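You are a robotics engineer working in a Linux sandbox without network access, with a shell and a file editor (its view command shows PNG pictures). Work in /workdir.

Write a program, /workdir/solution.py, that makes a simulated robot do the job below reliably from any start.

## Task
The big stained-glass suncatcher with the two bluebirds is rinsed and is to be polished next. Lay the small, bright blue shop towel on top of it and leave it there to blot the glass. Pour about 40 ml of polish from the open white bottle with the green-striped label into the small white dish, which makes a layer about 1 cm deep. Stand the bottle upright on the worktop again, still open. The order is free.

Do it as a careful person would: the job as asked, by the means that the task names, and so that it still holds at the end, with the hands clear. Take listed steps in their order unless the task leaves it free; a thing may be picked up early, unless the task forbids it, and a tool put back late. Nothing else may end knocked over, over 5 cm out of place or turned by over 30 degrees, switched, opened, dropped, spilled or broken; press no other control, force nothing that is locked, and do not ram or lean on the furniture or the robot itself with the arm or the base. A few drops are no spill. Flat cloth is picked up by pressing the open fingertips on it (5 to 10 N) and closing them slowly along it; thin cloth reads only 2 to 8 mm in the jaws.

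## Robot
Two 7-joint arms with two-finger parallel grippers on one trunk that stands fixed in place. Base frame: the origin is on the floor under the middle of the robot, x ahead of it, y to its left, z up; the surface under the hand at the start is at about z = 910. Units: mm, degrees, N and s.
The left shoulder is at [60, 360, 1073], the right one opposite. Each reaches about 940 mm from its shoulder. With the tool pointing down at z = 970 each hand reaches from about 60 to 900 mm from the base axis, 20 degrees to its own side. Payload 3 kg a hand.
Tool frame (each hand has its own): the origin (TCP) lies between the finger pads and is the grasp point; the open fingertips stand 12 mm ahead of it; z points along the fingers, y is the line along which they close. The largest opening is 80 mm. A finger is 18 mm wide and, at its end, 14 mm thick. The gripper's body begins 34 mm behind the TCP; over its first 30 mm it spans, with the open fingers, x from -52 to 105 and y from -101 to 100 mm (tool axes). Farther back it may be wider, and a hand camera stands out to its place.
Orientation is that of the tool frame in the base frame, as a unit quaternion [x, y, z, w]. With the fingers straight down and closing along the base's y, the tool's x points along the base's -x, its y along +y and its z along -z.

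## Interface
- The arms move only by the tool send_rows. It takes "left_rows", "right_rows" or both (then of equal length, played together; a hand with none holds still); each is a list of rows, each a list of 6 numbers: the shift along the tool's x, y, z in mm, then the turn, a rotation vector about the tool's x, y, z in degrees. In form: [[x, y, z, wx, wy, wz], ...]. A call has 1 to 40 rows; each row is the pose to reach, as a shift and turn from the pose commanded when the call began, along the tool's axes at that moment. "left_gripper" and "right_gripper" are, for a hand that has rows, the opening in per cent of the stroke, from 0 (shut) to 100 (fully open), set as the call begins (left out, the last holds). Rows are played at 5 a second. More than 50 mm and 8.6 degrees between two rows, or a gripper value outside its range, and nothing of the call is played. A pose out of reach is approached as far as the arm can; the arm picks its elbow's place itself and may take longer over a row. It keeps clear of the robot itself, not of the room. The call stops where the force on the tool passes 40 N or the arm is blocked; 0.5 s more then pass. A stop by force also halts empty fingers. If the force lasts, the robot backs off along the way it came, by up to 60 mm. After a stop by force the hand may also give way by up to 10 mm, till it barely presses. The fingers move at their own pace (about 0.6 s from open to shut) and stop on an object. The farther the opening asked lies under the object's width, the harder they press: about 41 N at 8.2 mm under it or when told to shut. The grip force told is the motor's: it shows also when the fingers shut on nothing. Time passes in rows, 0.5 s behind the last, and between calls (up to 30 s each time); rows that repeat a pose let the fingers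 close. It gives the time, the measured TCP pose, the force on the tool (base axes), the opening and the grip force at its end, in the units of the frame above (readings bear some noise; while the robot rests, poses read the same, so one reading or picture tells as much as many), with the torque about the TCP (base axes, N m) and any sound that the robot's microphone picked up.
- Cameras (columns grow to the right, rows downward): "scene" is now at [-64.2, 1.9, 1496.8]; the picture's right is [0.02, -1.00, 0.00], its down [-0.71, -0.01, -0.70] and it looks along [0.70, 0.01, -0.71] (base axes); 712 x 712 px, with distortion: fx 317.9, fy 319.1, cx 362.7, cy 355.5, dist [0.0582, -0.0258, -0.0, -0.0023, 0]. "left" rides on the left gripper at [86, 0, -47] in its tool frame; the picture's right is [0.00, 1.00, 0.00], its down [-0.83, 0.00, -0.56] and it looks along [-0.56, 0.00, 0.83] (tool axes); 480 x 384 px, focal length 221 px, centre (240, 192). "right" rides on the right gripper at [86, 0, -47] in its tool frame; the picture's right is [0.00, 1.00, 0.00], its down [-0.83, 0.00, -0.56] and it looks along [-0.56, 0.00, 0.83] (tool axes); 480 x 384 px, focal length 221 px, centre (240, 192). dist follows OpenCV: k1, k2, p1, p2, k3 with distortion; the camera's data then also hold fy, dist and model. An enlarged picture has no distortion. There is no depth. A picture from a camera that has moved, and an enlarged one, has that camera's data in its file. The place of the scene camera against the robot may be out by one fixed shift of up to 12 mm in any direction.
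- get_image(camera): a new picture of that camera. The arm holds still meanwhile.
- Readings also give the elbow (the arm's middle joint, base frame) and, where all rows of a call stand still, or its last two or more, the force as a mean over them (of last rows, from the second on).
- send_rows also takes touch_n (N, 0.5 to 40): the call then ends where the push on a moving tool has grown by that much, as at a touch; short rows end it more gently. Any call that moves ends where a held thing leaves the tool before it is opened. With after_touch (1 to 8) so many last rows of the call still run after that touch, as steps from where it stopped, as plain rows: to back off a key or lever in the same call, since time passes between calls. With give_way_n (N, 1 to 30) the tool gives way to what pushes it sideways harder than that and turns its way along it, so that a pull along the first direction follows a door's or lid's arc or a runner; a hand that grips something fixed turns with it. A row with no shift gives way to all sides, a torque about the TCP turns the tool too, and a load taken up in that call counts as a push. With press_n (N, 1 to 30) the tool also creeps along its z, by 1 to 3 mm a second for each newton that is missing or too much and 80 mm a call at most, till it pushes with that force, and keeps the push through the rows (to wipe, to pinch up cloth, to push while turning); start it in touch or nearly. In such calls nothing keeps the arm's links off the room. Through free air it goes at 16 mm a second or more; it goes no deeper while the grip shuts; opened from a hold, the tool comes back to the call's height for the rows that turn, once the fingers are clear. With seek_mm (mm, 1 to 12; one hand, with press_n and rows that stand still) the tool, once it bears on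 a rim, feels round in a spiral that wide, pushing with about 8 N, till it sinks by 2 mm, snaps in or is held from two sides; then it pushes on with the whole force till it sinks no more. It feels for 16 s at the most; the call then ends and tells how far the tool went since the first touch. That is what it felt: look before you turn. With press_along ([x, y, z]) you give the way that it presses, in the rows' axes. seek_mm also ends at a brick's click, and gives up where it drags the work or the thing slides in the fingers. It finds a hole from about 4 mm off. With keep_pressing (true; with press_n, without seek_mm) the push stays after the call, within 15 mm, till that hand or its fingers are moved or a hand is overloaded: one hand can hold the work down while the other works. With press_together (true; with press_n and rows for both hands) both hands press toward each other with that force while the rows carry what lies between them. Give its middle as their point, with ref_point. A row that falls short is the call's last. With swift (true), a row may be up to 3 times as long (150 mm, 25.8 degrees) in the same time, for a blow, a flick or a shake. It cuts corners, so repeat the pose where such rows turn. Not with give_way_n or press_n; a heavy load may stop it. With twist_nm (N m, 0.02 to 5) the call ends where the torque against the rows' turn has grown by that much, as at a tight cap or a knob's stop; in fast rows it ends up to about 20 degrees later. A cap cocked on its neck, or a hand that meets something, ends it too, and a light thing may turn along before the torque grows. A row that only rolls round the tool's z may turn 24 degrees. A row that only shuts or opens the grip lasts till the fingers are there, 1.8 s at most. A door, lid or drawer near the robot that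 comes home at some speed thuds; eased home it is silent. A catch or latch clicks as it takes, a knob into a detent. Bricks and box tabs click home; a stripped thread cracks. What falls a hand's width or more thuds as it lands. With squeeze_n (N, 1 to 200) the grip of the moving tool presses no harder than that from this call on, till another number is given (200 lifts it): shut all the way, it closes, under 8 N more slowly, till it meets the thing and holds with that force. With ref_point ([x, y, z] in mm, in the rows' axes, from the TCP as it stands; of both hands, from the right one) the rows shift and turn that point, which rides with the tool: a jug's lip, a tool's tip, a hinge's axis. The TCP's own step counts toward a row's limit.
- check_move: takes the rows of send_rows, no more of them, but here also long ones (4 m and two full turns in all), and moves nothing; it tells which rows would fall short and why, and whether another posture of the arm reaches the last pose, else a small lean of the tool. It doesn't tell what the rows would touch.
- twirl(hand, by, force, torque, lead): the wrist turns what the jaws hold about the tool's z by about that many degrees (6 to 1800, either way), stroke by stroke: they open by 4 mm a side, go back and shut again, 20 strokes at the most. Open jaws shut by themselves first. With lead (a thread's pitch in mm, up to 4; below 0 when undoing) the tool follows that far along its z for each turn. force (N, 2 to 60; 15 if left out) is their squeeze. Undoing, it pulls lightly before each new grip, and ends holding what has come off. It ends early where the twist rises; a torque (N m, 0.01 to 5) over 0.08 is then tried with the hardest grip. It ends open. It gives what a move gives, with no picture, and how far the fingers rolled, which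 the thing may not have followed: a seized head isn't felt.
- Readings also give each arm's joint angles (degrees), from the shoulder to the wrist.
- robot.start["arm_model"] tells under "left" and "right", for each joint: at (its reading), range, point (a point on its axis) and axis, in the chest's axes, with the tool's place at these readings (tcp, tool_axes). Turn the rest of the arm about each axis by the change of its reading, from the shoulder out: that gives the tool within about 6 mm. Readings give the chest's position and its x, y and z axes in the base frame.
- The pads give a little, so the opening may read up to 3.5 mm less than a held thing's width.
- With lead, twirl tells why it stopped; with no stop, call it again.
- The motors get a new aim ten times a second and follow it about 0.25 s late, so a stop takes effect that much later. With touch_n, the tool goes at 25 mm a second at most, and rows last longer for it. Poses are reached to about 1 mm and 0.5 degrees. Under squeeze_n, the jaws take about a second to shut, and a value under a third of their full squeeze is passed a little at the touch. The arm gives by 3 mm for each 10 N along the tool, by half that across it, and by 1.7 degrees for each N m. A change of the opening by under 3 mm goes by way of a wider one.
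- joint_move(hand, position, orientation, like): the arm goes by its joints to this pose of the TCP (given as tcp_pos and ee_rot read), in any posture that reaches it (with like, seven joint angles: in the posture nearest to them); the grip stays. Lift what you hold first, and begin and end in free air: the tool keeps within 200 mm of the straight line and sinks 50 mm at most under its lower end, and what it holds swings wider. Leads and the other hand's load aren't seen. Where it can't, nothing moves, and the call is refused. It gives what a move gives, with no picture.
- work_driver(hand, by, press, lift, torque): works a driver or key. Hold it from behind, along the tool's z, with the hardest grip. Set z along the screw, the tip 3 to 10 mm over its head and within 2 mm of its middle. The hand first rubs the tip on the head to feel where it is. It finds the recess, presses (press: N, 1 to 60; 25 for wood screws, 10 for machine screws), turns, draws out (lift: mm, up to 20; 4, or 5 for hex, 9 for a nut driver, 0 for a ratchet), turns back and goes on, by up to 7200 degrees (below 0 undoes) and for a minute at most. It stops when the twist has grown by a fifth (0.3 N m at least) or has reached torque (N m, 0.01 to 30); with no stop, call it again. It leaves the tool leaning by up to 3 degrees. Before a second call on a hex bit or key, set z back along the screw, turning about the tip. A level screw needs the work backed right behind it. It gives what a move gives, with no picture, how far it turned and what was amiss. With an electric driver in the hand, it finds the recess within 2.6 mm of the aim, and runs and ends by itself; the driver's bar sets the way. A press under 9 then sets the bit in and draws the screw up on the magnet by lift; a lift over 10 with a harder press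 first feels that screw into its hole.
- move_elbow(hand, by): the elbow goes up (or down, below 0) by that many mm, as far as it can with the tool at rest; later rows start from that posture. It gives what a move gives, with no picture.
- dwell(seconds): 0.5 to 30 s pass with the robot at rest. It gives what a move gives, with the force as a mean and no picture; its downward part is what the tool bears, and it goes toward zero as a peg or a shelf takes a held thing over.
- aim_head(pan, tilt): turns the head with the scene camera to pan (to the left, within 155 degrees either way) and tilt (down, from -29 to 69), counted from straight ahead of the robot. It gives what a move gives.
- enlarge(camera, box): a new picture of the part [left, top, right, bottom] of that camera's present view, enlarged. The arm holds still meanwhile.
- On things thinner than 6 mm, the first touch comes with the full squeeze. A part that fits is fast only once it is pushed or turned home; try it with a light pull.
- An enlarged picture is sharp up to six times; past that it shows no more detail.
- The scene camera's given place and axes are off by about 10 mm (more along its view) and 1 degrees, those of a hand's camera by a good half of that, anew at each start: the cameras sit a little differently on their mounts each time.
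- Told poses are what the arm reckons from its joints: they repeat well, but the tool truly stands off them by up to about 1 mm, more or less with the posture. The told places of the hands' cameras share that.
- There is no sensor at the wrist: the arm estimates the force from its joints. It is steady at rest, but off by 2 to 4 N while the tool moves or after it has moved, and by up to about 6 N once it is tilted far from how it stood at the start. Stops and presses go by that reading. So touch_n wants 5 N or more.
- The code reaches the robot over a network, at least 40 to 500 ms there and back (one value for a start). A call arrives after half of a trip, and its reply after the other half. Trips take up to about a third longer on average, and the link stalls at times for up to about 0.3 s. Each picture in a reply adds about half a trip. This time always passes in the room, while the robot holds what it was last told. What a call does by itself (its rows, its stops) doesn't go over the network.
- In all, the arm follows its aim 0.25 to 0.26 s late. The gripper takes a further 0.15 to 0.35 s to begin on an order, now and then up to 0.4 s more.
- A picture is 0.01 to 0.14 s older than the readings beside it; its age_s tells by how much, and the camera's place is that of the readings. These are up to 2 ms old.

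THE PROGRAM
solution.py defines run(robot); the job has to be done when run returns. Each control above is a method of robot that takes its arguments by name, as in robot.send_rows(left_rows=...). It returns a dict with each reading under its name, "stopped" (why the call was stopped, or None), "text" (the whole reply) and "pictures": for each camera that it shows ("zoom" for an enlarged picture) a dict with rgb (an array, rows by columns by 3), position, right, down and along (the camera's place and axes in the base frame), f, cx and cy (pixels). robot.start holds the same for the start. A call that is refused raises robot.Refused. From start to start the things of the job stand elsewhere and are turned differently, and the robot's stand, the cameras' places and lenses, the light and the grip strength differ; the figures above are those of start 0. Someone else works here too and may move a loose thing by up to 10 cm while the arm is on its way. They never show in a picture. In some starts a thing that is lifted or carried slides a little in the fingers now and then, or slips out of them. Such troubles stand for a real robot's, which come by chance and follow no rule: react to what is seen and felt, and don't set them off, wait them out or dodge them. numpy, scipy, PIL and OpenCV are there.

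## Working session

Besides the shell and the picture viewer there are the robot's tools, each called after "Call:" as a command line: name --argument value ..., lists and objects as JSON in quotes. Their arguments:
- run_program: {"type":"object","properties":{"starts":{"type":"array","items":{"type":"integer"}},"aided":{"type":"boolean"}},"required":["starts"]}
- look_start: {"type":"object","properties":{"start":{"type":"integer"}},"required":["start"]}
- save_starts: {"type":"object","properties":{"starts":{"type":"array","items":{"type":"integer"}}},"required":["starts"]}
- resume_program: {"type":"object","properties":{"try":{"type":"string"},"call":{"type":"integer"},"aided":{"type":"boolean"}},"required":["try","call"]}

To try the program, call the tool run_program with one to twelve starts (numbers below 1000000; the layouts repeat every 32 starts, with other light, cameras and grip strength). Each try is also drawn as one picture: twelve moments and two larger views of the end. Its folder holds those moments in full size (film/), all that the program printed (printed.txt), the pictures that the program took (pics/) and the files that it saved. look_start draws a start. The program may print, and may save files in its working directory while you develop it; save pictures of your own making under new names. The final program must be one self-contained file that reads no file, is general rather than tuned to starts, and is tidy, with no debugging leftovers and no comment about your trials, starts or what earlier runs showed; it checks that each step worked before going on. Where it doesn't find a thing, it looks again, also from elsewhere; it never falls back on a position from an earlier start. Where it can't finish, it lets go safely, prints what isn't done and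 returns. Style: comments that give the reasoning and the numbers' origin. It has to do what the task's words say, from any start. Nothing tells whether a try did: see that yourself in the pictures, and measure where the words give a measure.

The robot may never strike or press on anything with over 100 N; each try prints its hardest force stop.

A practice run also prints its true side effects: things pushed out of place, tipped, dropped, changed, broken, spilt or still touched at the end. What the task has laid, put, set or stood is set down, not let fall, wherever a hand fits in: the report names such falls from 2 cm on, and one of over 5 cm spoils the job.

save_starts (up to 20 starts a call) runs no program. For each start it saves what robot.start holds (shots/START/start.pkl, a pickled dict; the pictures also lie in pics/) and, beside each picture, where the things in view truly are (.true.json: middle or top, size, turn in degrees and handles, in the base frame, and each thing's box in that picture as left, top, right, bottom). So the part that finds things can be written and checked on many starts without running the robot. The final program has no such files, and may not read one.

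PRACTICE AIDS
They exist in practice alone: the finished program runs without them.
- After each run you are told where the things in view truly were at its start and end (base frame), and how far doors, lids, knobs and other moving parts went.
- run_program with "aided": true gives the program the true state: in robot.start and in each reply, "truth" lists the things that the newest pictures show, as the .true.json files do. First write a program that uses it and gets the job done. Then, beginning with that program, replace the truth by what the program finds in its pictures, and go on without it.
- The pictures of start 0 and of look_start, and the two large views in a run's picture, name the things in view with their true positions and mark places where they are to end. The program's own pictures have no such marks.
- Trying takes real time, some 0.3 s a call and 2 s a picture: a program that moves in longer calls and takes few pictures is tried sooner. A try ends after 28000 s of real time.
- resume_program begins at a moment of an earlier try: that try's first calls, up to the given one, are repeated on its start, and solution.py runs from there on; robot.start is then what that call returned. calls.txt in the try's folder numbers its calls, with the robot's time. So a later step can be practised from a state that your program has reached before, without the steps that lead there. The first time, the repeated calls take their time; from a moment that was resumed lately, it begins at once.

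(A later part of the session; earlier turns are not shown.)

View /workdir/runs/036_start212/film.png

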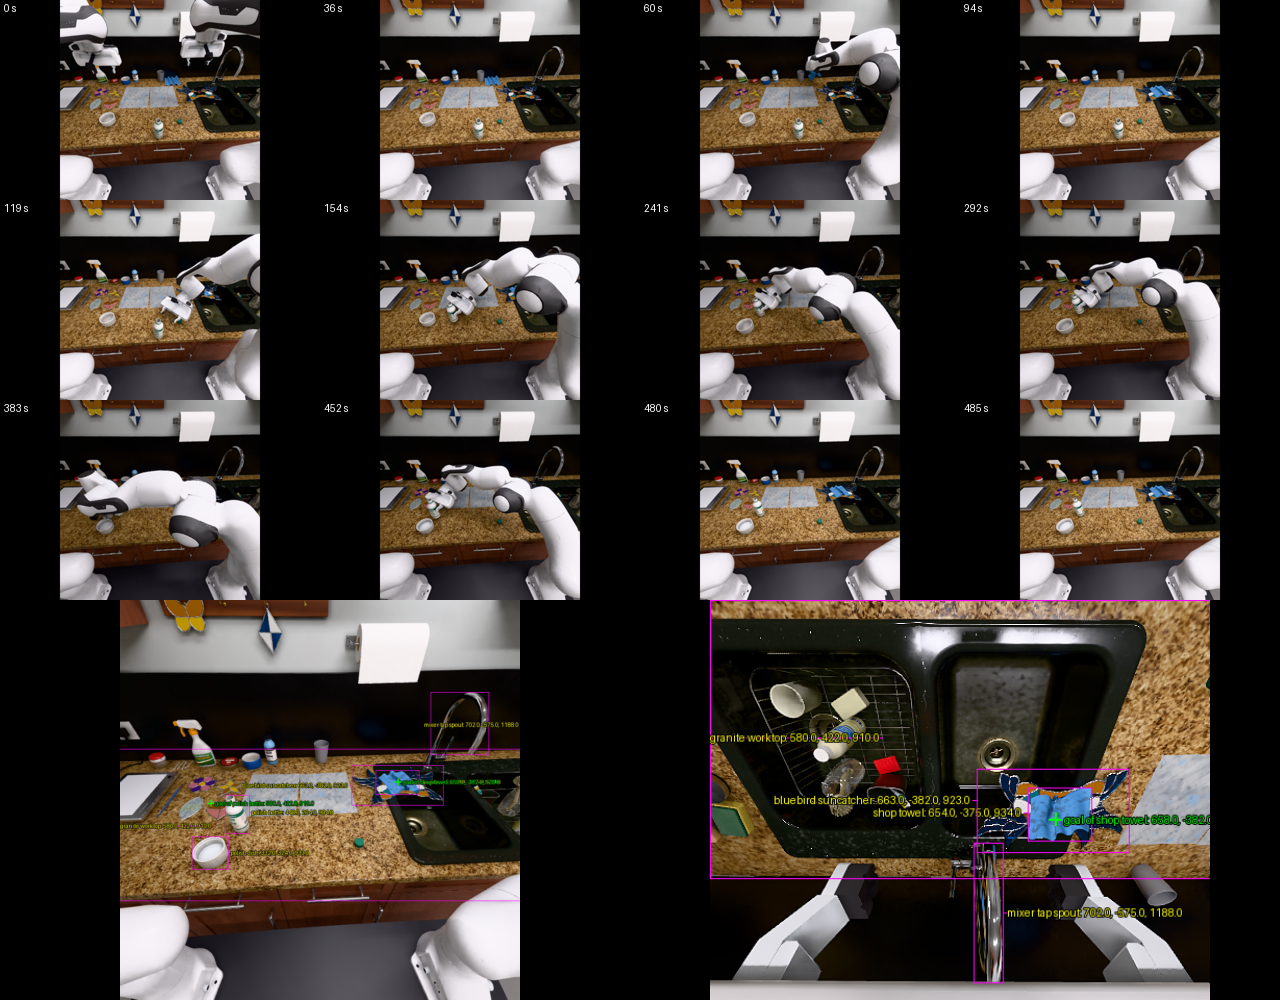

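Call:
run_program --starts '[214,215,216,217,218,219,220,221,222,223]'

```text
start 214: the program ran to its end; ended at 262 s after 211 calls; force stops 0; side effects: none; picture: runs/037_start214/film.png
truly, at the start (base frame, mm): shop towel middle [911.0, -14.0, 919.0], its own corners [[841.0, 64.0, 916.0], [846.0, -98.0, 922.0], [984.0, -77.0, 937.0], [981.0, 60.0, 925.0]], 82% lying open; bluebird suncatcher middle [713.0, -232.0, 923.0], turned -88.0 degrees; polish bottle middle [452.0, 149.0, 984.0], turned -82.0 degrees; polish dish middle [370.0, 356.0, 933.0], turned 135.0 degrees; granite worktop top [630.0, 572.0, 910.0], turned -90.0 degrees; fresh paper towel middle [877.0, -150.0, 1393.0], its own corners [[859.0, -37.0, 1289.0], [858.0, -263.0, 1289.0], [945.0, -263.0, 1446.0], [945.0, -37.0, 1446.0]], 42% lying open; stained paper towel middle [690.0, 332.0, 911.0], its own corners [[554.0, 449.0, 910.0], [548.0, 222.0, 910.0], [826.0, 214.0, 911.0], [832.0, 442.0, 910.0]], 100% lying open; heart suncatcher middle [593.0, 520.0, 912.0], turned -82.0 degrees; mixer tap spout middle [752.0, -425.0, 1188.0], turned to 0.0 degrees (shut 0.0, open 60.0); polish bottle cap middle [400.0, 0.0, 918.0], turned -90.0 degrees; star suncatcher middle [747.0, 523.0, 912.0], turned -76.0 degrees; stained paper towel middle [685.0, 95.0, 911.0], its own corners [[543.0, 205.0, 910.0], [549.0, -22.0, 911.0], [827.0, -15.0, 912.0], [821.0, 212.0, 911.0]], 100% lying open; patina bottle cap middle [935.0, 287.0, 1053.0], turned -100.0 degrees; leaf suncatcher middle [619.0, 634.0, 912.0], turned -96.0 degrees
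truly, at the end (base frame, mm): shop towel middle [710.0, -229.0, 934.0], its own corners [[632.0, -163.0, 947.0], [645.0, -301.0, 936.0], [784.0, -299.0, 928.0], [772.0, -152.0, 945.0]], 77% lying open; bluebird suncatcher middle [713.0, -232.0, 923.0], turned -88.0 degrees; polish bottle middle [453.0, 148.0, 984.0], turned -81.0 degrees; polish dish middle [370.0, 356.0, 933.0], turned 135.0 degrees; granite worktop top [630.0, 572.0, 910.0], turned -90.0 degrees; bottle cap middle [536.0, -758.0, 939.0], turned -152.0 degrees; mixer tap spout middle [752.0, -425.0, 1188.0], turned to 0.0 degrees (shut 0.0, open 60.0)
truly, parts that move: mixer tap spout turns from 0 (shut) to 60 (open) degrees: 0 at the start, 0 to 0 on the way, 0 at the end; towel unit drawer slides from 0 (shut) to 475 (open) mm: 0 at the start, 0 to 0 on the way, 0 at the end; tap lever turns from 0 (shut) to 40 (open) degrees: 0 at the start, 0 to 0 on the way, 0 at the end; supply unit drawer slides from 0 (shut) to 475 (open) mm: 0 at the start, 0 to 0 on the way, 0 at the end
Done: pouring the polish and standing the bottle up again
Done: laying the towel on the suncatcher
The dish holds about 42 ml.

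start 215: the program ran to its end; ended at 317 s after 204 calls; force stops 0; side effects: none; picture: runs/037_start215/film.png
truly, at the start (base frame, mm): shop towel middle [911.0, -14.0, 919.0], its own corners [[841.0, 64.0, 916.0], [846.0, -98.0, 922.0], [984.0, -76.0, 937.0], [981.0, 60.0, 925.0]], 82% lying open; bluebird suncatcher middle [713.0, -232.0, 923.0], turned -88.0 degrees; polish bottle middle [438.0, 182.0, 984.0], turned -31.0 degrees; polish dish middle [335.0, 371.0, 933.0], turned 107.0 degrees; granite worktop top [629.0, 573.0, 910.0], turned -90.0 degrees; fresh paper towel middle [877.0, -150.0, 1393.0], its own corners [[859.0, -37.0, 1289.0], [858.0, -263.0, 1289.0], [945.0, -263.0, 1446.0], [945.0, -37.0, 1446.0]], 42% lying open; heart suncatcher middle [593.0, 520.0, 912.0], turned -82.0 degrees; stained paper towel middle [690.0, 332.0, 911.0], its own corners [[554.0, 450.0, 910.0], [548.0, 222.0, 910.0], [826.0, 214.0, 911.0], [832.0, 442.0, 910.0]], 100% lying open; mixer tap spout middle [752.0, -425.0, 1188.0], turned to 0.0 degrees (shut 0.0, open 60.0); polish bottle cap middle [400.0, 0.0, 918.0], turned -90.0 degrees; star suncatcher middle [747.0, 523.0, 912.0], turned -76.0 degrees; leaf suncatcher middle [619.0, 635.0, 912.0], turned -96.0 degrees; stained paper towel middle [685.0, 95.0, 911.0], its own corners [[543.0, 205.0, 910.0], [549.0, -22.0, 911.0], [827.0, -15.0, 912.0], [821.0, 212.0, 911.0]], 100% lying open
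truly, at the end (base frame, mm): shop towel middle [708.0, -231.0, 933.0], its own corners [[626.0, -171.0, 941.0], [646.0, -302.0, 934.0], [786.0, -293.0, 927.0], [765.0, -153.0, 944.0]], 75% lying open; bluebird suncatcher middle [713.0, -232.0, 923.0], turned -88.0 degrees; polish bottle middle [438.0, 182.0, 984.0], turned -30.0 degrees; polish dish middle [335.0, 371.0, 933.0], turned 107.0 degrees; granite worktop top [629.0, 573.0, 910.0], turned -90.0 degrees; bottle cap middle [536.0, -758.0, 939.0], turned -152.0 degrees; mixer tap spout middle [752.0, -425.0, 1188.0], turned to 0.0 degrees (shut 0.0, open 60.0)
truly, parts that move: mixer tap spout turns from 0 (shut) to 60 (open) degrees: 0 at the start, 0 to 0 on the way, 0 at the end; towel unit drawer slides from 0 (shut) to 475 (open) mm: 0 at the start, 0 to 0 on the way, 0 at the end; tap lever turns from 0 (shut) to 40 (open) degrees: 0 at the start, 0 to 0 on the way, 0 at the end; supply unit drawer slides from 0 (shut) to 475 (open) mm: 0 at the start, 0 to 0 on the way, 0 at the end
The bottle slid in the fingers; gripping it anew.
Done: pouring the polish and standing the bottle up again
Done: laying the towel on the suncatcher
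The dish holds about 40 ml.

start 216: the program ran to its end; ended at 336 s after 239 calls; force stops 0; side effects: none; picture: runs/037_start216/film.png
truly, at the start (base frame, mm): shop towel middle [911.0, -64.0, 919.0], its own corners [[841.0, 14.0, 916.0], [846.0, -148.0, 922.0], [984.0, -127.0, 937.0], [981.0, 10.0, 925.0]], 82% lying open; bluebird suncatcher middle [713.0, -282.0, 923.0], turned -88.0 degrees; polish bottle middle [498.0, 129.0, 984.0], turned -107.0 degrees; polish dish middle [414.0, 428.0, 933.0], turned 8.0 degrees; granite worktop top [630.0, 522.0, 910.0], turned -90.0 degrees; heart suncatcher middle [593.0, 470.0, 912.0], turned -82.0 degrees; polish bottle cap middle [400.0, -50.0, 918.0], turned -90.0 degrees; leaf suncatcher middle [619.0, 584.0, 912.0], turned -96.0 degrees; star suncatcher middle [747.0, 473.0, 912.0], turned -76.0 degrees; stained paper towel middle [690.0, 282.0, 911.0], its own corners [[554.0, 399.0, 910.0], [548.0, 172.0, 910.0], [826.0, 164.0, 911.0], [832.0, 392.0, 910.0]], 100% lying open; stained paper towel middle [685.0, 45.0, 911.0], its own corners [[543.0, 155.0, 910.0], [549.0, -72.0, 911.0], [827.0, -65.0, 912.0], [821.0, 162.0, 911.0]], 100% lying open; flower suncatcher middle [771.0, 598.0, 912.0], turned -110.0 degrees; supply unit drawer middle [514.0, 430.0, 788.0], slid to 0.0 (shut 0.0, open 475.0); patina brush middle [680.0, 685.0, 915.0], turned -2.0 degrees; fresh paper towel middle [877.0, -200.0, 1393.0], its own corners [[858.0, -87.0, 1289.0], [858.0, -313.0, 1289.0], [945.0, -313.0, 1446.0], [945.0, -87.0, 1446.0]], 42% lying open
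truly, at the end (base frame, mm): shop towel middle [704.0, -278.0, 934.0], its own corners [[620.0, -221.0, 940.0], [644.0, -349.0, 932.0], [784.0, -343.0, 926.0], [757.0, -195.0, 943.0]], 76% lying open; bluebird suncatcher middle [713.0, -282.0, 923.0], turned -88.0 degrees; polish bottle middle [498.0, 130.0, 984.0], turned -106.0 degrees; polish dish middle [414.0, 428.0, 933.0], turned 8.0 degrees; granite worktop top [630.0, 522.0, 910.0], turned -90.0 degrees; mixer tap spout middle [752.0, -475.0, 1188.0], turned to 0.0 degrees (shut 0.0, open 60.0)
truly, parts that move: supply unit drawer slides from 0 (shut) to 475 (open) mm: 0 at the start, 0 to 0 on the way, 0 at the end; mixer tap spout turns from 0 (shut) to 60 (open) degrees: 0 at the start, 0 to 0 on the way, 0 at the end; towel unit drawer slides from 0 (shut) to 475 (open) mm: 0 at the start, 0 to 0 on the way, 0 at the end; tap lever turns from 0 (shut) to 40 (open) degrees: 0 at the start, 0 to 0 on the way, 0 at the end; top tool unit drawer slides from 0 (shut) to 475 (open) mm: 0 at the start, 0 to 0 on the way, 0 at the end; light box power button slides from 0 (shut) to 2 (open) mm: -0 at the start, -0 to -0 on the way, -0 at the end
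Done: pouring the polish and standing the bottle up again
Done: laying the towel on the suncatcher
The dish holds about 43 ml.

start 217: the program ran to its end; ended at 267 s after 183 calls; force stops 0; side effects: none; picture: runs/037_start217/film.png
truly, at the start (base frame, mm): shop towel middle [861.0, -64.0, 919.0], its own corners [[791.0, 14.0, 916.0], [796.0, -148.0, 922.0], [934.0, -127.0, 937.0], [931.0, 10.0, 925.0]], 82% lying open; bluebird suncatcher middle [663.0, -282.0, 923.0], turned -88.0 degrees; polish bottle middle [449.0, 214.0, 984.0], turned -72.0 degrees; polish dish middle [318.0, 302.0, 933.0], turned 70.0 degrees; granite worktop top [580.0, 522.0, 910.0], turned -90.0 degrees; fresh paper towel middle [827.0, -200.0, 1393.0], its own corners [[808.0, -87.0, 1289.0], [808.0, -313.0, 1289.0], [895.0, -313.0, 1446.0], [895.0, -87.0, 1446.0]], 42% lying open; stained paper towel middle [640.0, 282.0, 911.0], its own corners [[504.0, 400.0, 910.0], [498.0, 172.0, 910.0], [776.0, 164.0, 911.0], [782.0, 392.0, 910.0]], 100% lying open; mixer tap spout middle [702.0, -475.0, 1188.0], turned to 0.0 degrees (shut 0.0, open 60.0); heart suncatcher middle [543.0, 470.0, 912.0], turned -82.0 degrees; stained paper towel middle [635.0, 45.0, 911.0], its own corners [[493.0, 155.0, 910.0], [499.0, -72.0, 911.0], [777.0, -65.0, 912.0], [771.0, 162.0, 911.0]], 100% lying open; polish bottle cap middle [350.0, -50.0, 918.0], turned -90.0 degrees; star suncatcher middle [697.0, 473.0, 912.0], turned -76.0 degrees; supply unit drawer middle [464.0, 430.0, 788.0], slid to 0.0 (shut 0.0, open 475.0); leaf suncatcher middle [569.0, 584.0, 912.0], turned -96.0 degrees
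truly, at the end (base frame, mm): shop towel middle [662.0, -275.0, 933.0], its own corners [[583.0, -213.0, 947.0], [597.0, -345.0, 933.0], [737.0, -344.0, 927.0], [722.0, -198.0, 944.0]], 76% lying open; bluebird suncatcher middle [663.0, -282.0, 923.0], turned -88.0 degrees; polish bottle middle [451.0, 214.0, 984.0], turned -72.0 degrees; polish dish middle [318.0, 302.0, 933.0], turned 70.0 degrees; granite worktop top [580.0, 522.0, 910.0], turned -90.0 degrees; mixer tap spout middle [702.0, -475.0, 1188.0], turned to 0.0 degrees (shut 0.0, open 60.0); bottle cap middle [486.0, -808.0, 939.0], turned -152.0 degrees
truly, parts that move: mixer tap spout turns from 0 (shut) to 60 (open) degrees: 0 at the start, 0 to 0 on the way, 0 at the end; supply unit drawer slides from 0 (shut) to 475 (open) mm: 0 at the start, 0 to 0 on the way, 0 at the end; towel unit drawer slides from 0 (shut) to 475 (open) mm: 0 at the start, 0 to 0 on the way, 0 at the end; tap lever turns from 0 (shut) to 40 (open) degrees: 0 at the start, 0 to 0 on the way, 0 at the end
Done: pouring the polish and standing the bottle up again
Done: laying the towel on the suncatcher
The dish holds about 39 ml.

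start 218: the program ran to its end; ended at 320 s after 228 calls; force stops 0; side effects: none; picture: runs/037_start218/film.png
truly, at the start (base frame, mm): shop towel middle [861.0, -64.0, 919.0], its own corners [[791.0, 14.0, 916.0], [796.0, -148.0, 922.0], [934.0, -127.0, 937.0], [931.0, 10.0, 925.0]], 82% lying open; bluebird suncatcher middle [663.0, -282.0, 923.0], turned -88.0 degrees; polish bottle middle [272.0, 307.0, 984.0], turned -154.0 degrees; polish dish middle [379.0, 297.0, 933.0], turned 90.0 degrees; granite worktop top [580.0, 522.0, 910.0], turned -90.0 degrees; fresh paper towel middle [827.0, -200.0, 1393.0], its own corners [[808.0, -87.0, 1289.0], [808.0, -313.0, 1289.0], [895.0, -313.0, 1446.0], [895.0, -87.0, 1446.0]], 42% lying open; mixer tap spout middle [702.0, -475.0, 1188.0], turned to 0.0 degrees (shut 0.0, open 60.0); heart suncatcher middle [543.0, 470.0, 912.0], turned -82.0 degrees; leaf suncatcher middle [569.0, 584.0, 912.0], turned -96.0 degrees; stained paper towel middle [635.0, 45.0, 911.0], its own corners [[493.0, 155.0, 910.0], [499.0, -72.0, 911.0], [777.0, -65.0, 912.0], [771.0, 162.0, 911.0]], 100% lying open; star suncatcher middle [697.0, 473.0, 912.0], turned -76.0 degrees; stained paper towel middle [640.0, 282.0, 911.0], its own corners [[504.0, 400.0, 910.0], [498.0, 172.0, 910.0], [776.0, 164.0, 911.0], [782.0, 392.0, 910.0]], 100% lying open; polish bottle cap middle [350.0, -50.0, 918.0], turned -90.0 degrees; flower suncatcher middle [721.0, 598.0, 912.0], turned -110.0 degrees
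truly, at the end (base frame, mm): shop towel middle [656.0, -272.0, 934.0], its own corners [[572.0, -215.0, 940.0], [596.0, -346.0, 937.0], [736.0, -338.0, 930.0], [709.0, -188.0, 945.0]], 78% lying open; bluebird suncatcher middle [663.0, -282.0, 923.0], turned -88.0 degrees; polish bottle middle [271.0, 308.0, 984.0], turned -154.0 degrees; polish dish middle [379.0, 297.0, 933.0], turned 90.0 degrees; granite worktop top [580.0, 522.0, 910.0], turned -90.0 degrees; mixer tap spout middle [702.0, -475.0, 1188.0], turned to 0.0 degrees (shut 0.0, open 60.0); bottle cap middle [486.0, -808.0, 939.0], turned -152.0 degrees
truly, parts that move: mixer tap spout turns from 0 (shut) to 60 (open) degrees: 0 at the start, 0 to 0 on the way, 0 at the end; towel unit drawer slides from 0 (shut) to 475 (open) mm: 0 at the start, 0 to 0 on the way, 0 at the end; tap lever turns from 0 (shut) to 40 (open) degrees: 0 at the start, 0 to 0 on the way, 0 at the end; supply unit drawer slides from 0 (shut) to 475 (open) mm: 0 at the start, 0 to 0 on the way, 0 at the end
Done: pouring the polish and standing the bottle up again
Done: laying the towel on the suncatcher
The dish holds about 43 ml.

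start 219: the program ran to its end; ended at 416 s after 286 calls; force stops 0; side effects: none; picture: runs/037_start219/film.png
truly, at the start (base frame, mm): shop towel middle [861.0, -64.0, 919.0], its own corners [[791.0, 14.0, 916.0], [796.0, -148.0, 922.0], [934.0, -127.0, 937.0], [931.0, 10.0, 925.0]], 82% lying open; bluebird suncatcher middle [663.0, -282.0, 923.0], turned -88.0 degrees; polish bottle middle [321.0, 130.0, 984.0], turned -173.0 degrees; polish dish middle [324.0, 513.0, 933.0], turned 54.0 degrees; granite worktop top [580.0, 522.0, 910.0], turned -90.0 degrees; heart suncatcher middle [543.0, 470.0, 912.0], turned -82.0 degrees; polish bottle cap middle [350.0, -50.0, 918.0], turned -90.0 degrees; stained paper towel middle [635.0, 45.0, 911.0], its own corners [[493.0, 155.0, 910.0], [499.0, -72.0, 911.0], [777.0, -65.0, 912.0], [771.0, 162.0, 911.0]], 100% lying open; leaf suncatcher middle [569.0, 584.0, 912.0], turned -96.0 degrees; stained paper towel middle [640.0, 282.0, 911.0], its own corners [[504.0, 400.0, 910.0], [498.0, 172.0, 910.0], [776.0, 164.0, 911.0], [782.0, 392.0, 910.0]], 100% lying open; supply unit drawer middle [464.0, 430.0, 788.0], slid to 0.0 (shut 0.0, open 475.0); star suncatcher middle [697.0, 473.0, 912.0], turned -76.0 degrees; fresh paper towel middle [827.0, -200.0, 1393.0], its own corners [[808.0, -87.0, 1289.0], [808.0, -313.0, 1289.0], [895.0, -313.0, 1446.0], [895.0, -87.0, 1446.0]], 42% lying open
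truly, at the end (base frame, mm): shop towel middle [657.0, -275.0, 933.0], its own corners [[578.0, -210.0, 942.0], [594.0, -349.0, 936.0], [734.0, -344.0, 930.0], [717.0, -196.0, 944.0]], 79% lying open; bluebird suncatcher middle [663.0, -282.0, 923.0], turned -88.0 degrees; polish bottle middle [322.0, 129.0, 984.0], turned -173.0 degrees; polish dish middle [324.0, 513.0, 933.0], turned 54.0 degrees; granite worktop top [580.0, 522.0, 910.0], turned -90.0 degrees; mixer tap spout middle [702.0, -475.0, 1188.0], turned to 0.0 degrees (shut 0.0, open 60.0); bottle cap middle [486.0, -808.0, 939.0], turned -152.0 degrees
truly, parts that move: supply unit drawer slides from 0 (shut) to 475 (open) mm: 0 at the start, 0 to 0 on the way, 0 at the end; mixer tap spout turns from 0 (shut) to 60 (open) degrees: 0 at the start, 0 to 0 on the way, 0 at the end; towel unit drawer slides from 0 (shut) to 475 (open) mm: 0 at the start, 0 to 0 on the way, 0 at the end; tap lever turns from 0 (shut) to 40 (open) degrees: 0 at the start, 0 to 0 on the way, 0 at the end; light box power button slides from 0 (shut) to 2 (open) mm: -0 at the start, -0 to -0 on the way, -0 at the end
Done: pouring the polish and standing the bottle up again
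Done: laying the towel on the suncatcher
The dish holds about 41 ml.

start 220: the program ran to its end; ended at 410 s after 320 calls; force stops 0; side effects: none; picture: runs/037_start220/film.png
truly, at the start (base frame, mm): shop towel middle [861.0, -64.0, 919.0], its own corners [[791.0, 14.0, 916.0], [796.0, -148.0, 922.0], [934.0, -126.0, 937.0], [931.0, 10.0, 925.0]], 82% lying open; bluebird suncatcher middle [663.0, -282.0, 923.0], turned -88.0 degrees; polish bottle middle [298.0, 82.0, 984.0], turned 95.0 degrees; polish dish middle [427.0, 380.0, 933.0], turned -106.0 degrees; granite worktop top [580.0, 523.0, 910.0], turned -90.0 degrees; polish bottle cap middle [350.0, -50.0, 918.0], turned -90.0 degrees; stained paper towel middle [635.0, 45.0, 911.0], its own corners [[493.0, 155.0, 910.0], [499.0, -72.0, 911.0], [777.0, -65.0, 912.0], [771.0, 162.0, 911.0]], 100% lying open; stained paper towel middle [640.0, 282.0, 911.0], its own corners [[504.0, 400.0, 910.0], [498.0, 172.0, 910.0], [776.0, 164.0, 911.0], [782.0, 392.0, 910.0]], 100% lying open; heart suncatcher middle [543.0, 470.0, 912.0], turned -82.0 degrees; patina bottle cap middle [885.0, 268.0, 1053.0], turned -100.0 degrees; fresh paper towel middle [827.0, -200.0, 1393.0], its own corners [[809.0, -87.0, 1289.0], [808.0, -313.0, 1289.0], [895.0, -313.0, 1446.0], [895.0, -87.0, 1446.0]], 42% lying open; star suncatcher middle [697.0, 473.0, 912.0], turned -76.0 degrees; diamond suncatcher middle [923.0, 230.0, 1434.0], turned -90.0 degrees; patina bottle middle [885.0, 268.0, 984.0], turned -100.0 degrees; leaf suncatcher middle [569.0, 585.0, 912.0], turned -96.0 degrees; towel unit drawer middle [464.0, 30.0, 788.0], slid to 0.0 (shut 0.0, open 475.0)
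truly, at the end (base frame, mm): shop towel middle [658.0, -279.0, 934.0], its own corners [[575.0, -222.0, 942.0], [597.0, -348.0, 932.0], [736.0, -343.0, 925.0], [713.0, -200.0, 943.0]], 73% lying open; bluebird suncatcher middle [663.0, -282.0, 923.0], turned -88.0 degrees; polish bottle middle [299.0, 83.0, 984.0], turned 90.0 degrees; polish dish middle [427.0, 380.0, 933.0], turned -106.0 degrees; granite worktop top [580.0, 523.0, 910.0], turned -90.0 degrees; mixer tap spout middle [702.0, -475.0, 1188.0], turned to 0.0 degrees (shut 0.0, open 60.0); bottle cap middle [486.0, -808.0, 939.0], turned -152.0 degrees
truly, parts that move: towel unit drawer slides from 0 (shut) to 475 (open) mm: 0 at the start, 0 to 0 on the way, 0 at the end; mixer tap spout turns from 0 (shut) to 60 (open) degrees: 0 at the start, 0 to 0 on the way, 0 at the end; tap lever turns from 0 (shut) to 40 (open) degrees: 0 at the start, 0 to 0 on the way, 0 at the end; supply unit drawer slides from 0 (shut) to 475 (open) mm: 0 at the start, 0 to 0 on the way, 0 at the end
The bottle slid in the fingers; gripping it anew.
The bottle slid in the fingers; gripping it anew.
The bottle slid in the fingers; gripping it anew.
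The bottle slid in the fingers; gripping it anew.
Done: pouring the polish and standing the bottle up again
Done: laying the towel on the suncatcher
The dish holds about 45 ml.

start 221: the program ran to its end; ended at 333 s after 300 calls; force stops 0; side effects: none; picture: runs/037_start221/film.png
truly, at the start (base frame, mm): shop towel middle [911.0, -64.0, 919.0], its own corners [[841.0, 14.0, 916.0], [846.0, -148.0, 922.0], [984.0, -127.0, 937.0], [981.0, 10.0, 925.0]], 82% lying open; bluebird suncatcher middle [713.0, -282.0, 923.0], turned -88.0 degrees; polish bottle middle [407.0, 154.0, 984.0], turned -7.0 degrees; polish dish middle [355.0, 38.0, 933.0], turned -76.0 degrees; granite worktop top [630.0, 522.0, 910.0], turned -90.0 degrees; stained paper towel middle [690.0, 282.0, 911.0], its own corners [[554.0, 399.0, 910.0], [548.0, 172.0, 910.0], [826.0, 164.0, 911.0], [832.0, 392.0, 910.0]], 100% lying open; patina bottle cap middle [897.0, 200.0, 1053.0], turned -100.0 degrees; stained paper towel middle [685.0, 45.0, 911.0], its own corners [[543.0, 155.0, 910.0], [549.0, -72.0, 911.0], [827.0, -65.0, 912.0], [821.0, 162.0, 911.0]], 100% lying open; patina bottle middle [897.0, 200.0, 984.0], turned -100.0 degrees; mixer tap spout middle [752.0, -475.0, 1188.0], turned to 0.0 degrees (shut 0.0, open 60.0); fresh paper towel middle [877.0, -200.0, 1393.0], its own corners [[858.0, -87.0, 1289.0], [858.0, -313.0, 1289.0], [945.0, -313.0, 1446.0], [945.0, -87.0, 1446.0]], 42% lying open; heart suncatcher middle [593.0, 470.0, 912.0], turned -82.0 degrees; polish bottle cap middle [400.0, -50.0, 918.0], turned -90.0 degrees; star suncatcher middle [747.0, 473.0, 912.0], turned -76.0 degrees; diamond suncatcher middle [973.0, 230.0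, 1434.0], turned -90.0 degrees; brush pot middle [940.0, 52.0, 960.0], turned -90.0 degrees
truly, at the end (base frame, mm): shop towel middle [708.0, -276.0, 933.0], its own corners [[631.0, -211.0, 947.0], [644.0, -347.0, 931.0], [784.0, -346.0, 926.0], [770.0, -200.0, 945.0]], 78% lying open; bluebird suncatcher middle [713.0, -282.0, 923.0], turned -88.0 degrees; polish bottle middle [407.0, 154.0, 984.0], turned -7.0 degrees; polish dish middle [355.0, 38.0, 933.0], turned -76.0 degrees; granite worktop top [630.0, 522.0, 910.0], turned -90.0 degrees; mixer tap spout middle [752.0, -475.0, 1188.0], turned to 0.0 degrees (shut 0.0, open 60.0)
truly, parts that move: mixer tap spout turns from 0 (shut) to 60 (open) degrees: 0 at the start, 0 to 0 on the way, 0 at the end; towel unit drawer slides from 0 (shut) to 475 (open) mm: 0 at the start, 0 to 0 on the way, 0 at the end; tap lever turns from 0 (shut) to 40 (open) degrees: 0 at the start, 0 to 0 on the way, 0 at the end; supply unit drawer slides from 0 (shut) to 475 (open) mm: 0 at the start, 0 to 0 on the way, 0 at the end
While pouring the polish and standing the bottle up again: the bottle is not between the fingers.
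While pouring the polish and standing the bottle up again: the bottle is not between the fingers.
While pouring the polish and standing the bottle up again: the bottle is not between the fingers.
While pouring the polish and standing the bottle up again: the bottle is not between the fingers.
While pouring the polish and standing the bottle up again: the bottle is not between the fingers.
While pouring the polish and standing the bottle up again: the bottle is not between the fingers.
NOT DONE: pouring the polish and standing the bottle up again
Done: laying the towel on the suncatcher
The dish holds about 0 ml.

start 222: the program ran to its end; ended at 353 s after 235 calls; force stops 0; side effects: none; picture: runs/037_start222/film.png
truly, at the start (base frame, mm): shop towel middle [861.0, -14.0, 919.0], its own corners [[791.0, 64.0, 916.0], [796.0, -98.0, 922.0], [934.0, -76.0, 937.0], [931.0, 60.0, 925.0]], 82% lying open; bluebird suncatcher middle [663.0, -232.0, 923.0], turned -88.0 degrees; polish bottle middle [295.0, 179.0, 984.0], turned 147.0 degrees; polish dish middle [303.0, 416.0, 933.0], turned -136.0 degrees; granite worktop top [580.0, 573.0, 910.0], turned -90.0 degrees; fresh paper towel middle [827.0, -150.0, 1393.0], its own corners [[809.0, -37.0, 1289.0], [808.0, -263.0, 1289.0], [895.0, -263.0, 1446.0], [895.0, -37.0, 1446.0]], 42% lying open; heart suncatcher middle [543.0, 520.0, 912.0], turned -82.0 degrees; stained paper towel middle [640.0, 332.0, 911.0], its own corners [[504.0, 450.0, 910.0], [498.0, 222.0, 910.0], [776.0, 214.0, 911.0], [782.0, 442.0, 910.0]], 100% lying open; star suncatcher middle [697.0, 523.0, 912.0], turned -76.0 degrees; mixer tap spout middle [702.0, -425.0, 1188.0], turned to 0.0 degrees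 (shut 0.0, open 60.0); leaf suncatcher middle [569.0, 635.0, 912.0], turned -96.0 degrees; stained paper towel middle [635.0, 95.0, 911.0], its own corners [[493.0, 205.0, 910.0], [499.0, -22.0, 911.0], [777.0, -15.0, 912.0], [771.0, 212.0, 911.0]], 100% lying open; polish bottle cap middle [350.0, 0.0, 918.0], turned -90.0 degrees; flower suncatcher middle [721.0, 648.0, 912.0], turned -110.0 degrees; supply unit drawer middle [464.0, 480.0, 788.0], slid to 0.0 (shut 0.0, open 475.0); patina brush middle [630.0, 735.0, 915.0], turned -2.0 degrees
truly, at the end (base frame, mm): shop towel middle [657.0, -227.0, 933.0], its own corners [[576.0, -164.0, 943.0], [597.0, -301.0, 934.0], [736.0, -291.0, 927.0], [715.0, -148.0, 944.0]], 77% lying open; bluebird suncatcher middle [663.0, -232.0, 923.0], turned -88.0 degrees; polish bottle middle [295.0, 180.0, 984.0], turned 150.0 degrees; polish dish middle [303.0, 416.0, 933.0], turned -136.0 degrees; granite worktop top [580.0, 573.0, 910.0], turned -90.0 degrees; mixer tap spout middle [702.0, -425.0, 1188.0], turned to 0.0 degrees (shut 0.0, open 60.0); bottle cap middle [486.0, -758.0, 939.0], turned -152.0 degrees
truly, parts that move: mixer tap spout turns from 0 (shut) to 60 (open) degrees: 0 at the start, 0 to 0 on the way, 0 at the end; supply unit drawer slides from 0 (shut) to 475 (open) mm: 0 at the start, 0 to 0 on the way, 0 at the end; towel unit drawer slides from 0 (shut) to 475 (open) mm: 0 at the start, 0 to 0 on the way, 0 at the end; tap lever turns from 0 (shut) to 40 (open) degrees: 0 at the start, 0 to 0 on the way, 0 at the end
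Done: pouring the polish and standing the bottle up again
Done: laying the towel on the suncatcher
The dish holds about 40 ml.

start 223: the program ran to its end; ended at 337 s after 279 calls; force stops 0; side effects: none; picture: runs/037_start223/film.png
truly, at the start (base frame, mm): shop towel middle [861.0, -64.0, 919.0], its own corners [[791.0, 14.0, 916.0], [796.0, -148.0, 922.0], [934.0, -127.0, 937.0], [931.0, 10.0, 925.0]], 82% lying open; bluebird suncatcher middle [663.0, -282.0, 923.0], turned -88.0 degrees; polish bottle middle [437.0, 26.0, 984.0], turned -148.0 degrees; polish dish middle [351.0, 465.0, 933.0], turned -170.0 degrees; granite worktop top [580.0, 522.0, 910.0], turned -90.0 degrees; fresh paper towel middle [827.0, -200.0, 1393.0], its own corners [[808.0, -87.0, 1289.0], [808.0, -313.0, 1289.0], [895.0, -313.0, 1446.0], [895.0, -87.0, 1446.0]], 42% lying open; stained paper towel middle [640.0, 282.0, 911.0], its own corners [[504.0, 400.0, 910.0], [498.0, 172.0, 910.0], [776.0, 164.0, 911.0], [782.0, 392.0, 910.0]], 100% lying open; heart suncatcher middle [543.0, 470.0, 912.0], turned -82.0 degrees; star suncatcher middle [697.0, 473.0, 912.0], turned -76.0 degrees; stained paper towel middle [635.0, 45.0, 911.0], its own corners [[493.0, 155.0, 910.0], [499.0, -72.0, 911.0], [777.0, -65.0, 912.0], [771.0, 162.0, 911.0]], 100% lying open; leaf suncatcher middle [569.0, 584.0, 912.0], turned -96.0 degrees; mixer tap spout middle [702.0, -475.0, 1188.0], turned to 0.0 degrees (shut 0.0, open 60.0); polish bottle cap middle [350.0, -50.0, 918.0], turned -90.0 degrees; patina bottle cap middle [885.0, 164.0, 1053.0], turned -100.0 degrees; flower suncatcher middle [721.0, 598.0, 912.0], turned -110.0 degrees; supply unit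 drawer middle [464.0, 430.0, 788.0], slid to 0.0 (shut 0.0, open 475.0)
truly, at the end (base frame, mm): shop towel middle [659.0, -277.0, 933.0], its own corners [[580.0, -214.0, 947.0], [596.0, -349.0, 934.0], [735.0, -343.0, 928.0], [720.0, -200.0, 945.0]], 76% lying open; bluebird suncatcher middle [663.0, -282.0, 923.0], turned -88.0 degrees; polish bottle middle [439.0, 26.0, 984.0], turned -147.0 degrees; polish dish middle [351.0, 465.0, 933.0], turned -170.0 degrees; granite worktop top [580.0, 522.0, 910.0], turned -90.0 degrees; mixer tap spout middle [702.0, -475.0, 1188.0], turned to 0.0 degrees (shut 0.0, open 60.0); bottle cap middle [486.0, -808.0, 939.0], turned -152.0 degrees
truly, parts that move: mixer tap spout turns from 0 (shut) to 60 (open) degrees: 0 at the start, 0 to 0 on the way, 0 at the end; supply unit drawer slides from 0 (shut) to 475 (open) mm: 0 at the start, 0 to 0 on the way, 0 at the end; towel unit drawer slides from 0 (shut) to 475 (open) mm: 0 at the start, 0 to 0 on the way, 0 at the end; tap lever turns from 0 (shut) to 40 (open) degrees: 0 at the start, 0 to 0 on the way, 0 at the end; top tool unit drawer slides from 0 (shut) to 475 (open) mm: 0 at the start, 0 to 0 on the way, 0 at the end
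The bottle slid in the fingers; gripping it anew.
Done: pouring the polish and standing the bottle up again
Done: laying the towel on the suncatcher
The dish holds about 41 ml.
```

```bash
cd /workdir && ls && ls v && cat runs/037_start221/calls.txt | sed -n 60,150p | cut -c1-200 && ls runs/037_start221/pics | grep png | tr '\n' ' '
```

```text
build.py
dbg.py
exp1.py
exp10.py
exp2.py
exp3.py
exp4.py
exp5.py
exp6.py
exp7.py
exp8.py
exp9.py
inj.py
inj2.py
inj3.py
lib0.py
mont.py
off.py
pics
plan0.py
runs
shots
solution.py
src
src_old1
src_old2
src_old3
src_old4
start0
t1.py
t10.py
t11.py
t12.py
t13.py
t14.py
t15.py
t16.py
t17.py
t18.py
t19.py
t2.py
t20.py
t21.py
t22.py
t23.py
t24.py
t25.py
t26.py
t27.py
t28.py
t29.py
t3.py
t30.py
t31.py
t32.py
t33.py
t34.py
t35.py
t36.py
t37.py
t38.py
t39.py
t4.py
t40.py
t41.py
t42.py
t43.py
t44.py
t45.py
t46.py
t47.py
t48.py
t5.py
t6.py
t7.py
t8.py
t9.py
tab.py
v
a.png
b.png
final.py
final_a.py
final_b.py
holds.png
m170.png
m177.png
near.pkl
near2.pkl
plans_new.txt
plans_new2.txt
plans_old.txt
solution_025.py
tw.png
60 103.4 s get_image
61 106.3 s send_rows
62 106.5 s get_image
63 109.2 s send_rows
64 111.4 s joint_move
65 111.5 s check_move
66 113.4 s send_rows
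67 114.2 s send_rows
68 114.3 s get_image
69 114.6 s enlarge
70 114.8 s enlarge
71 115.1 s enlarge
72 115.3 s enlarge
73 117.0 s send_rows
74 117.2 s get_image
75 117.5 s enlarge
76 117.7 s enlarge
77 117.9 s enlarge
78 118.2 s enlarge
79 118.5 s enlarge
80 121.4 s send_rows
81 121.5 s get_image
82 121.9 s enlarge
83 122.1 s enlarge
84 122.3 s enlarge
85 122.5 s enlarge
86 122.8 s enlarge
87 124.3 s send_rows
88 124.4 s get_image
89 124.7 s enlarge
90 125.0 s enlarge
91 125.2 s enlarge
92 126.7 s send_rows
93 126.9 s get_image
94 128.8 s send_rows
95 130.8 s send_rows
96 132.8 s send_rows
97 134.9 s joint_move
98 137.9 s send_rows
99 138.1 s get_image
100 140.2 s enlarge
101 140.5 s get_image
102 142.6 s enlarge
103 146.1 s send_rows
104 148.7 s joint_move
105 148.8 s check_move
106 150.6 s send_rows
107 151.5 s send_rows
108 151.6 s get_image
109 151.9 s enlarge
110 152.3 s enlarge
111 152.5 s enlarge
112 152.7 s enlarge
113 154.2 s send_rows
114 154.4 s get_image
115 154.7 s enlarge
116 154.9 s enlarge
117 155.2 s enlarge
118 155.4 s enlarge
119 155.6 s enlarge
120 158.6 s send_rows
121 158.7 s get_image
122 159.0 s enlarge
123 159.2 s enlarge
124 159.5 s enlarge
125 159.7 s enlarge
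126 159.9 s enlarge
127 161.4 s send_rows
128 161.6 s get_image
129 161.9 s enlarge
130 162.2 s enlarge
131 162.4 s enlarge
132 163.9 s send_rows
133 164.1 s get_image
134 166.0 s send_rows
135 168.1 s send_rows
136 169.9 s send_rows
137 172.0 s joint_move
138 175.0 s send_rows
139 175.2 s get_image
140 176.9 s enlarge
141 177.2 s get_image
142 179.2 s enlarge
143 182.9 s send_rows
144 185.5 s joint_move
145 185.6 s check_move
146 187.4 s send_rows
147 188.3 s send_rows
148 188.4 s get_image
149 188.8 s enlarge
150 189.0 s enlarge
000_left.png 000_right.png 000_scene.png 006_scene.png 007_zoom.png 009_right.png 012_right.png 015_right.png 017_right.png 023_scene.png 024_scene.png 029_right.png 031_right.png 042_right.png 060_scene.png 061_scene.png 062_scene.png 063_zoom.png 064_scene.png 065_zoom.png 066_scene.png 067_zoom.png 069_left.png 072_left.png 074_left.png 077_left.png 084_left.png 085_zoom.png 086_zoom.png 087_zoom.png 088_zoom.png 090_left.png 091_zoom.png 092_zoom.png 093_zoom.png 094_zoom.png 095_zoom.png 098_left.png 099_zoom.png 100_zoom.png 101_zoom.png 102_zoom.png 103_zoom.png 105_left.png 106_zoom.png 107_zoom.png 108_zoom.png 110_left.png 118_scene.png 119_zoom.png 120_scene.png 121_zoom.png 128_left.png 129_zoom.png 130_zoom.png 131_zoom.png 132_zoom.png 134_left.png 135_zoom.png 136_zoom.png 137_zoom.png 138_zoom.png 139_zoom.png 142_left.png 143_zoom.png 144_zoom.png 145_zoom.png 146_zoom.png 147_zoom.png 149_left.png 150_zoom.png 151_zoom.png 152_zoom.png 154_left.png 161_scene.png 162_zoom.png 163_scene.png 164_zoom.png 171_left.png 172_zoom.png 173_zoom.png 174_zoom.png 175_zoom.png 177_left.png 178_zoom.png 179_zoom.png 180_zoom.png 181_zoom.png 182_zoom.png 184_left.png 185_zoom.png 186_zoom.png 187_zoom.png 188_zoom.png 189_zoom.png 192_left.png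 193_zoom.png 194_zoom.png 195_zoom.png 197_left.png 204_scene.png 205_zoom.png 206_scene.png 207_zoom.png 214_left.png 215_zoom.png 216_zoom.png 217_zoom.png 218_zoom.png 220_left.png 221_zoom.png 222_zoom.png 223_zoom.png 224_zoom.png 225_zoom.png 227_left.png 228_zoom.png 229_zoom.png 230_zoom.png 231_zoom.png 232_zoom.png 234_left.png 235_zoom.png 236_zoom.png 237_zoom.png 240_left.png 246_scene.png 247_zoom.png 248_scene.png 249_zoom.png 255_left.png 256_zoom.png 257_zoom.png 258_zoom.png 259_zoom.png 262_left.png 263_zoom.png 264_zoom.png 265_zoom.png 266_zoom.png 267_zoom.png 269_left.png 270_zoom.png 271_zoom.png 272_zoom.png 273_zoom.png 274_zoom.png 276_left.png 277_zoom.png 278_zoom.png 279_zoom.png 281_left.png 288_scene.png 289_zoom.png 290_scene.png 291_zoom.png 297_left.png 298_zoom.png 299_zoom.png 300_zoom.png 301_zoom.png 303_left.png 304_zoom.png 305_zoom.png 307_zoom.png 308_zoom.png 309_zoom.png 311_left.png 312_zoom.png 314_left.png 315_zoom.png 316_zoom.png 317_zoom.png 319_left.png 326_scene.png 327_zoom.png 328_scene.png 329_zoom.png 330_scene.png 331_scene.png 
```

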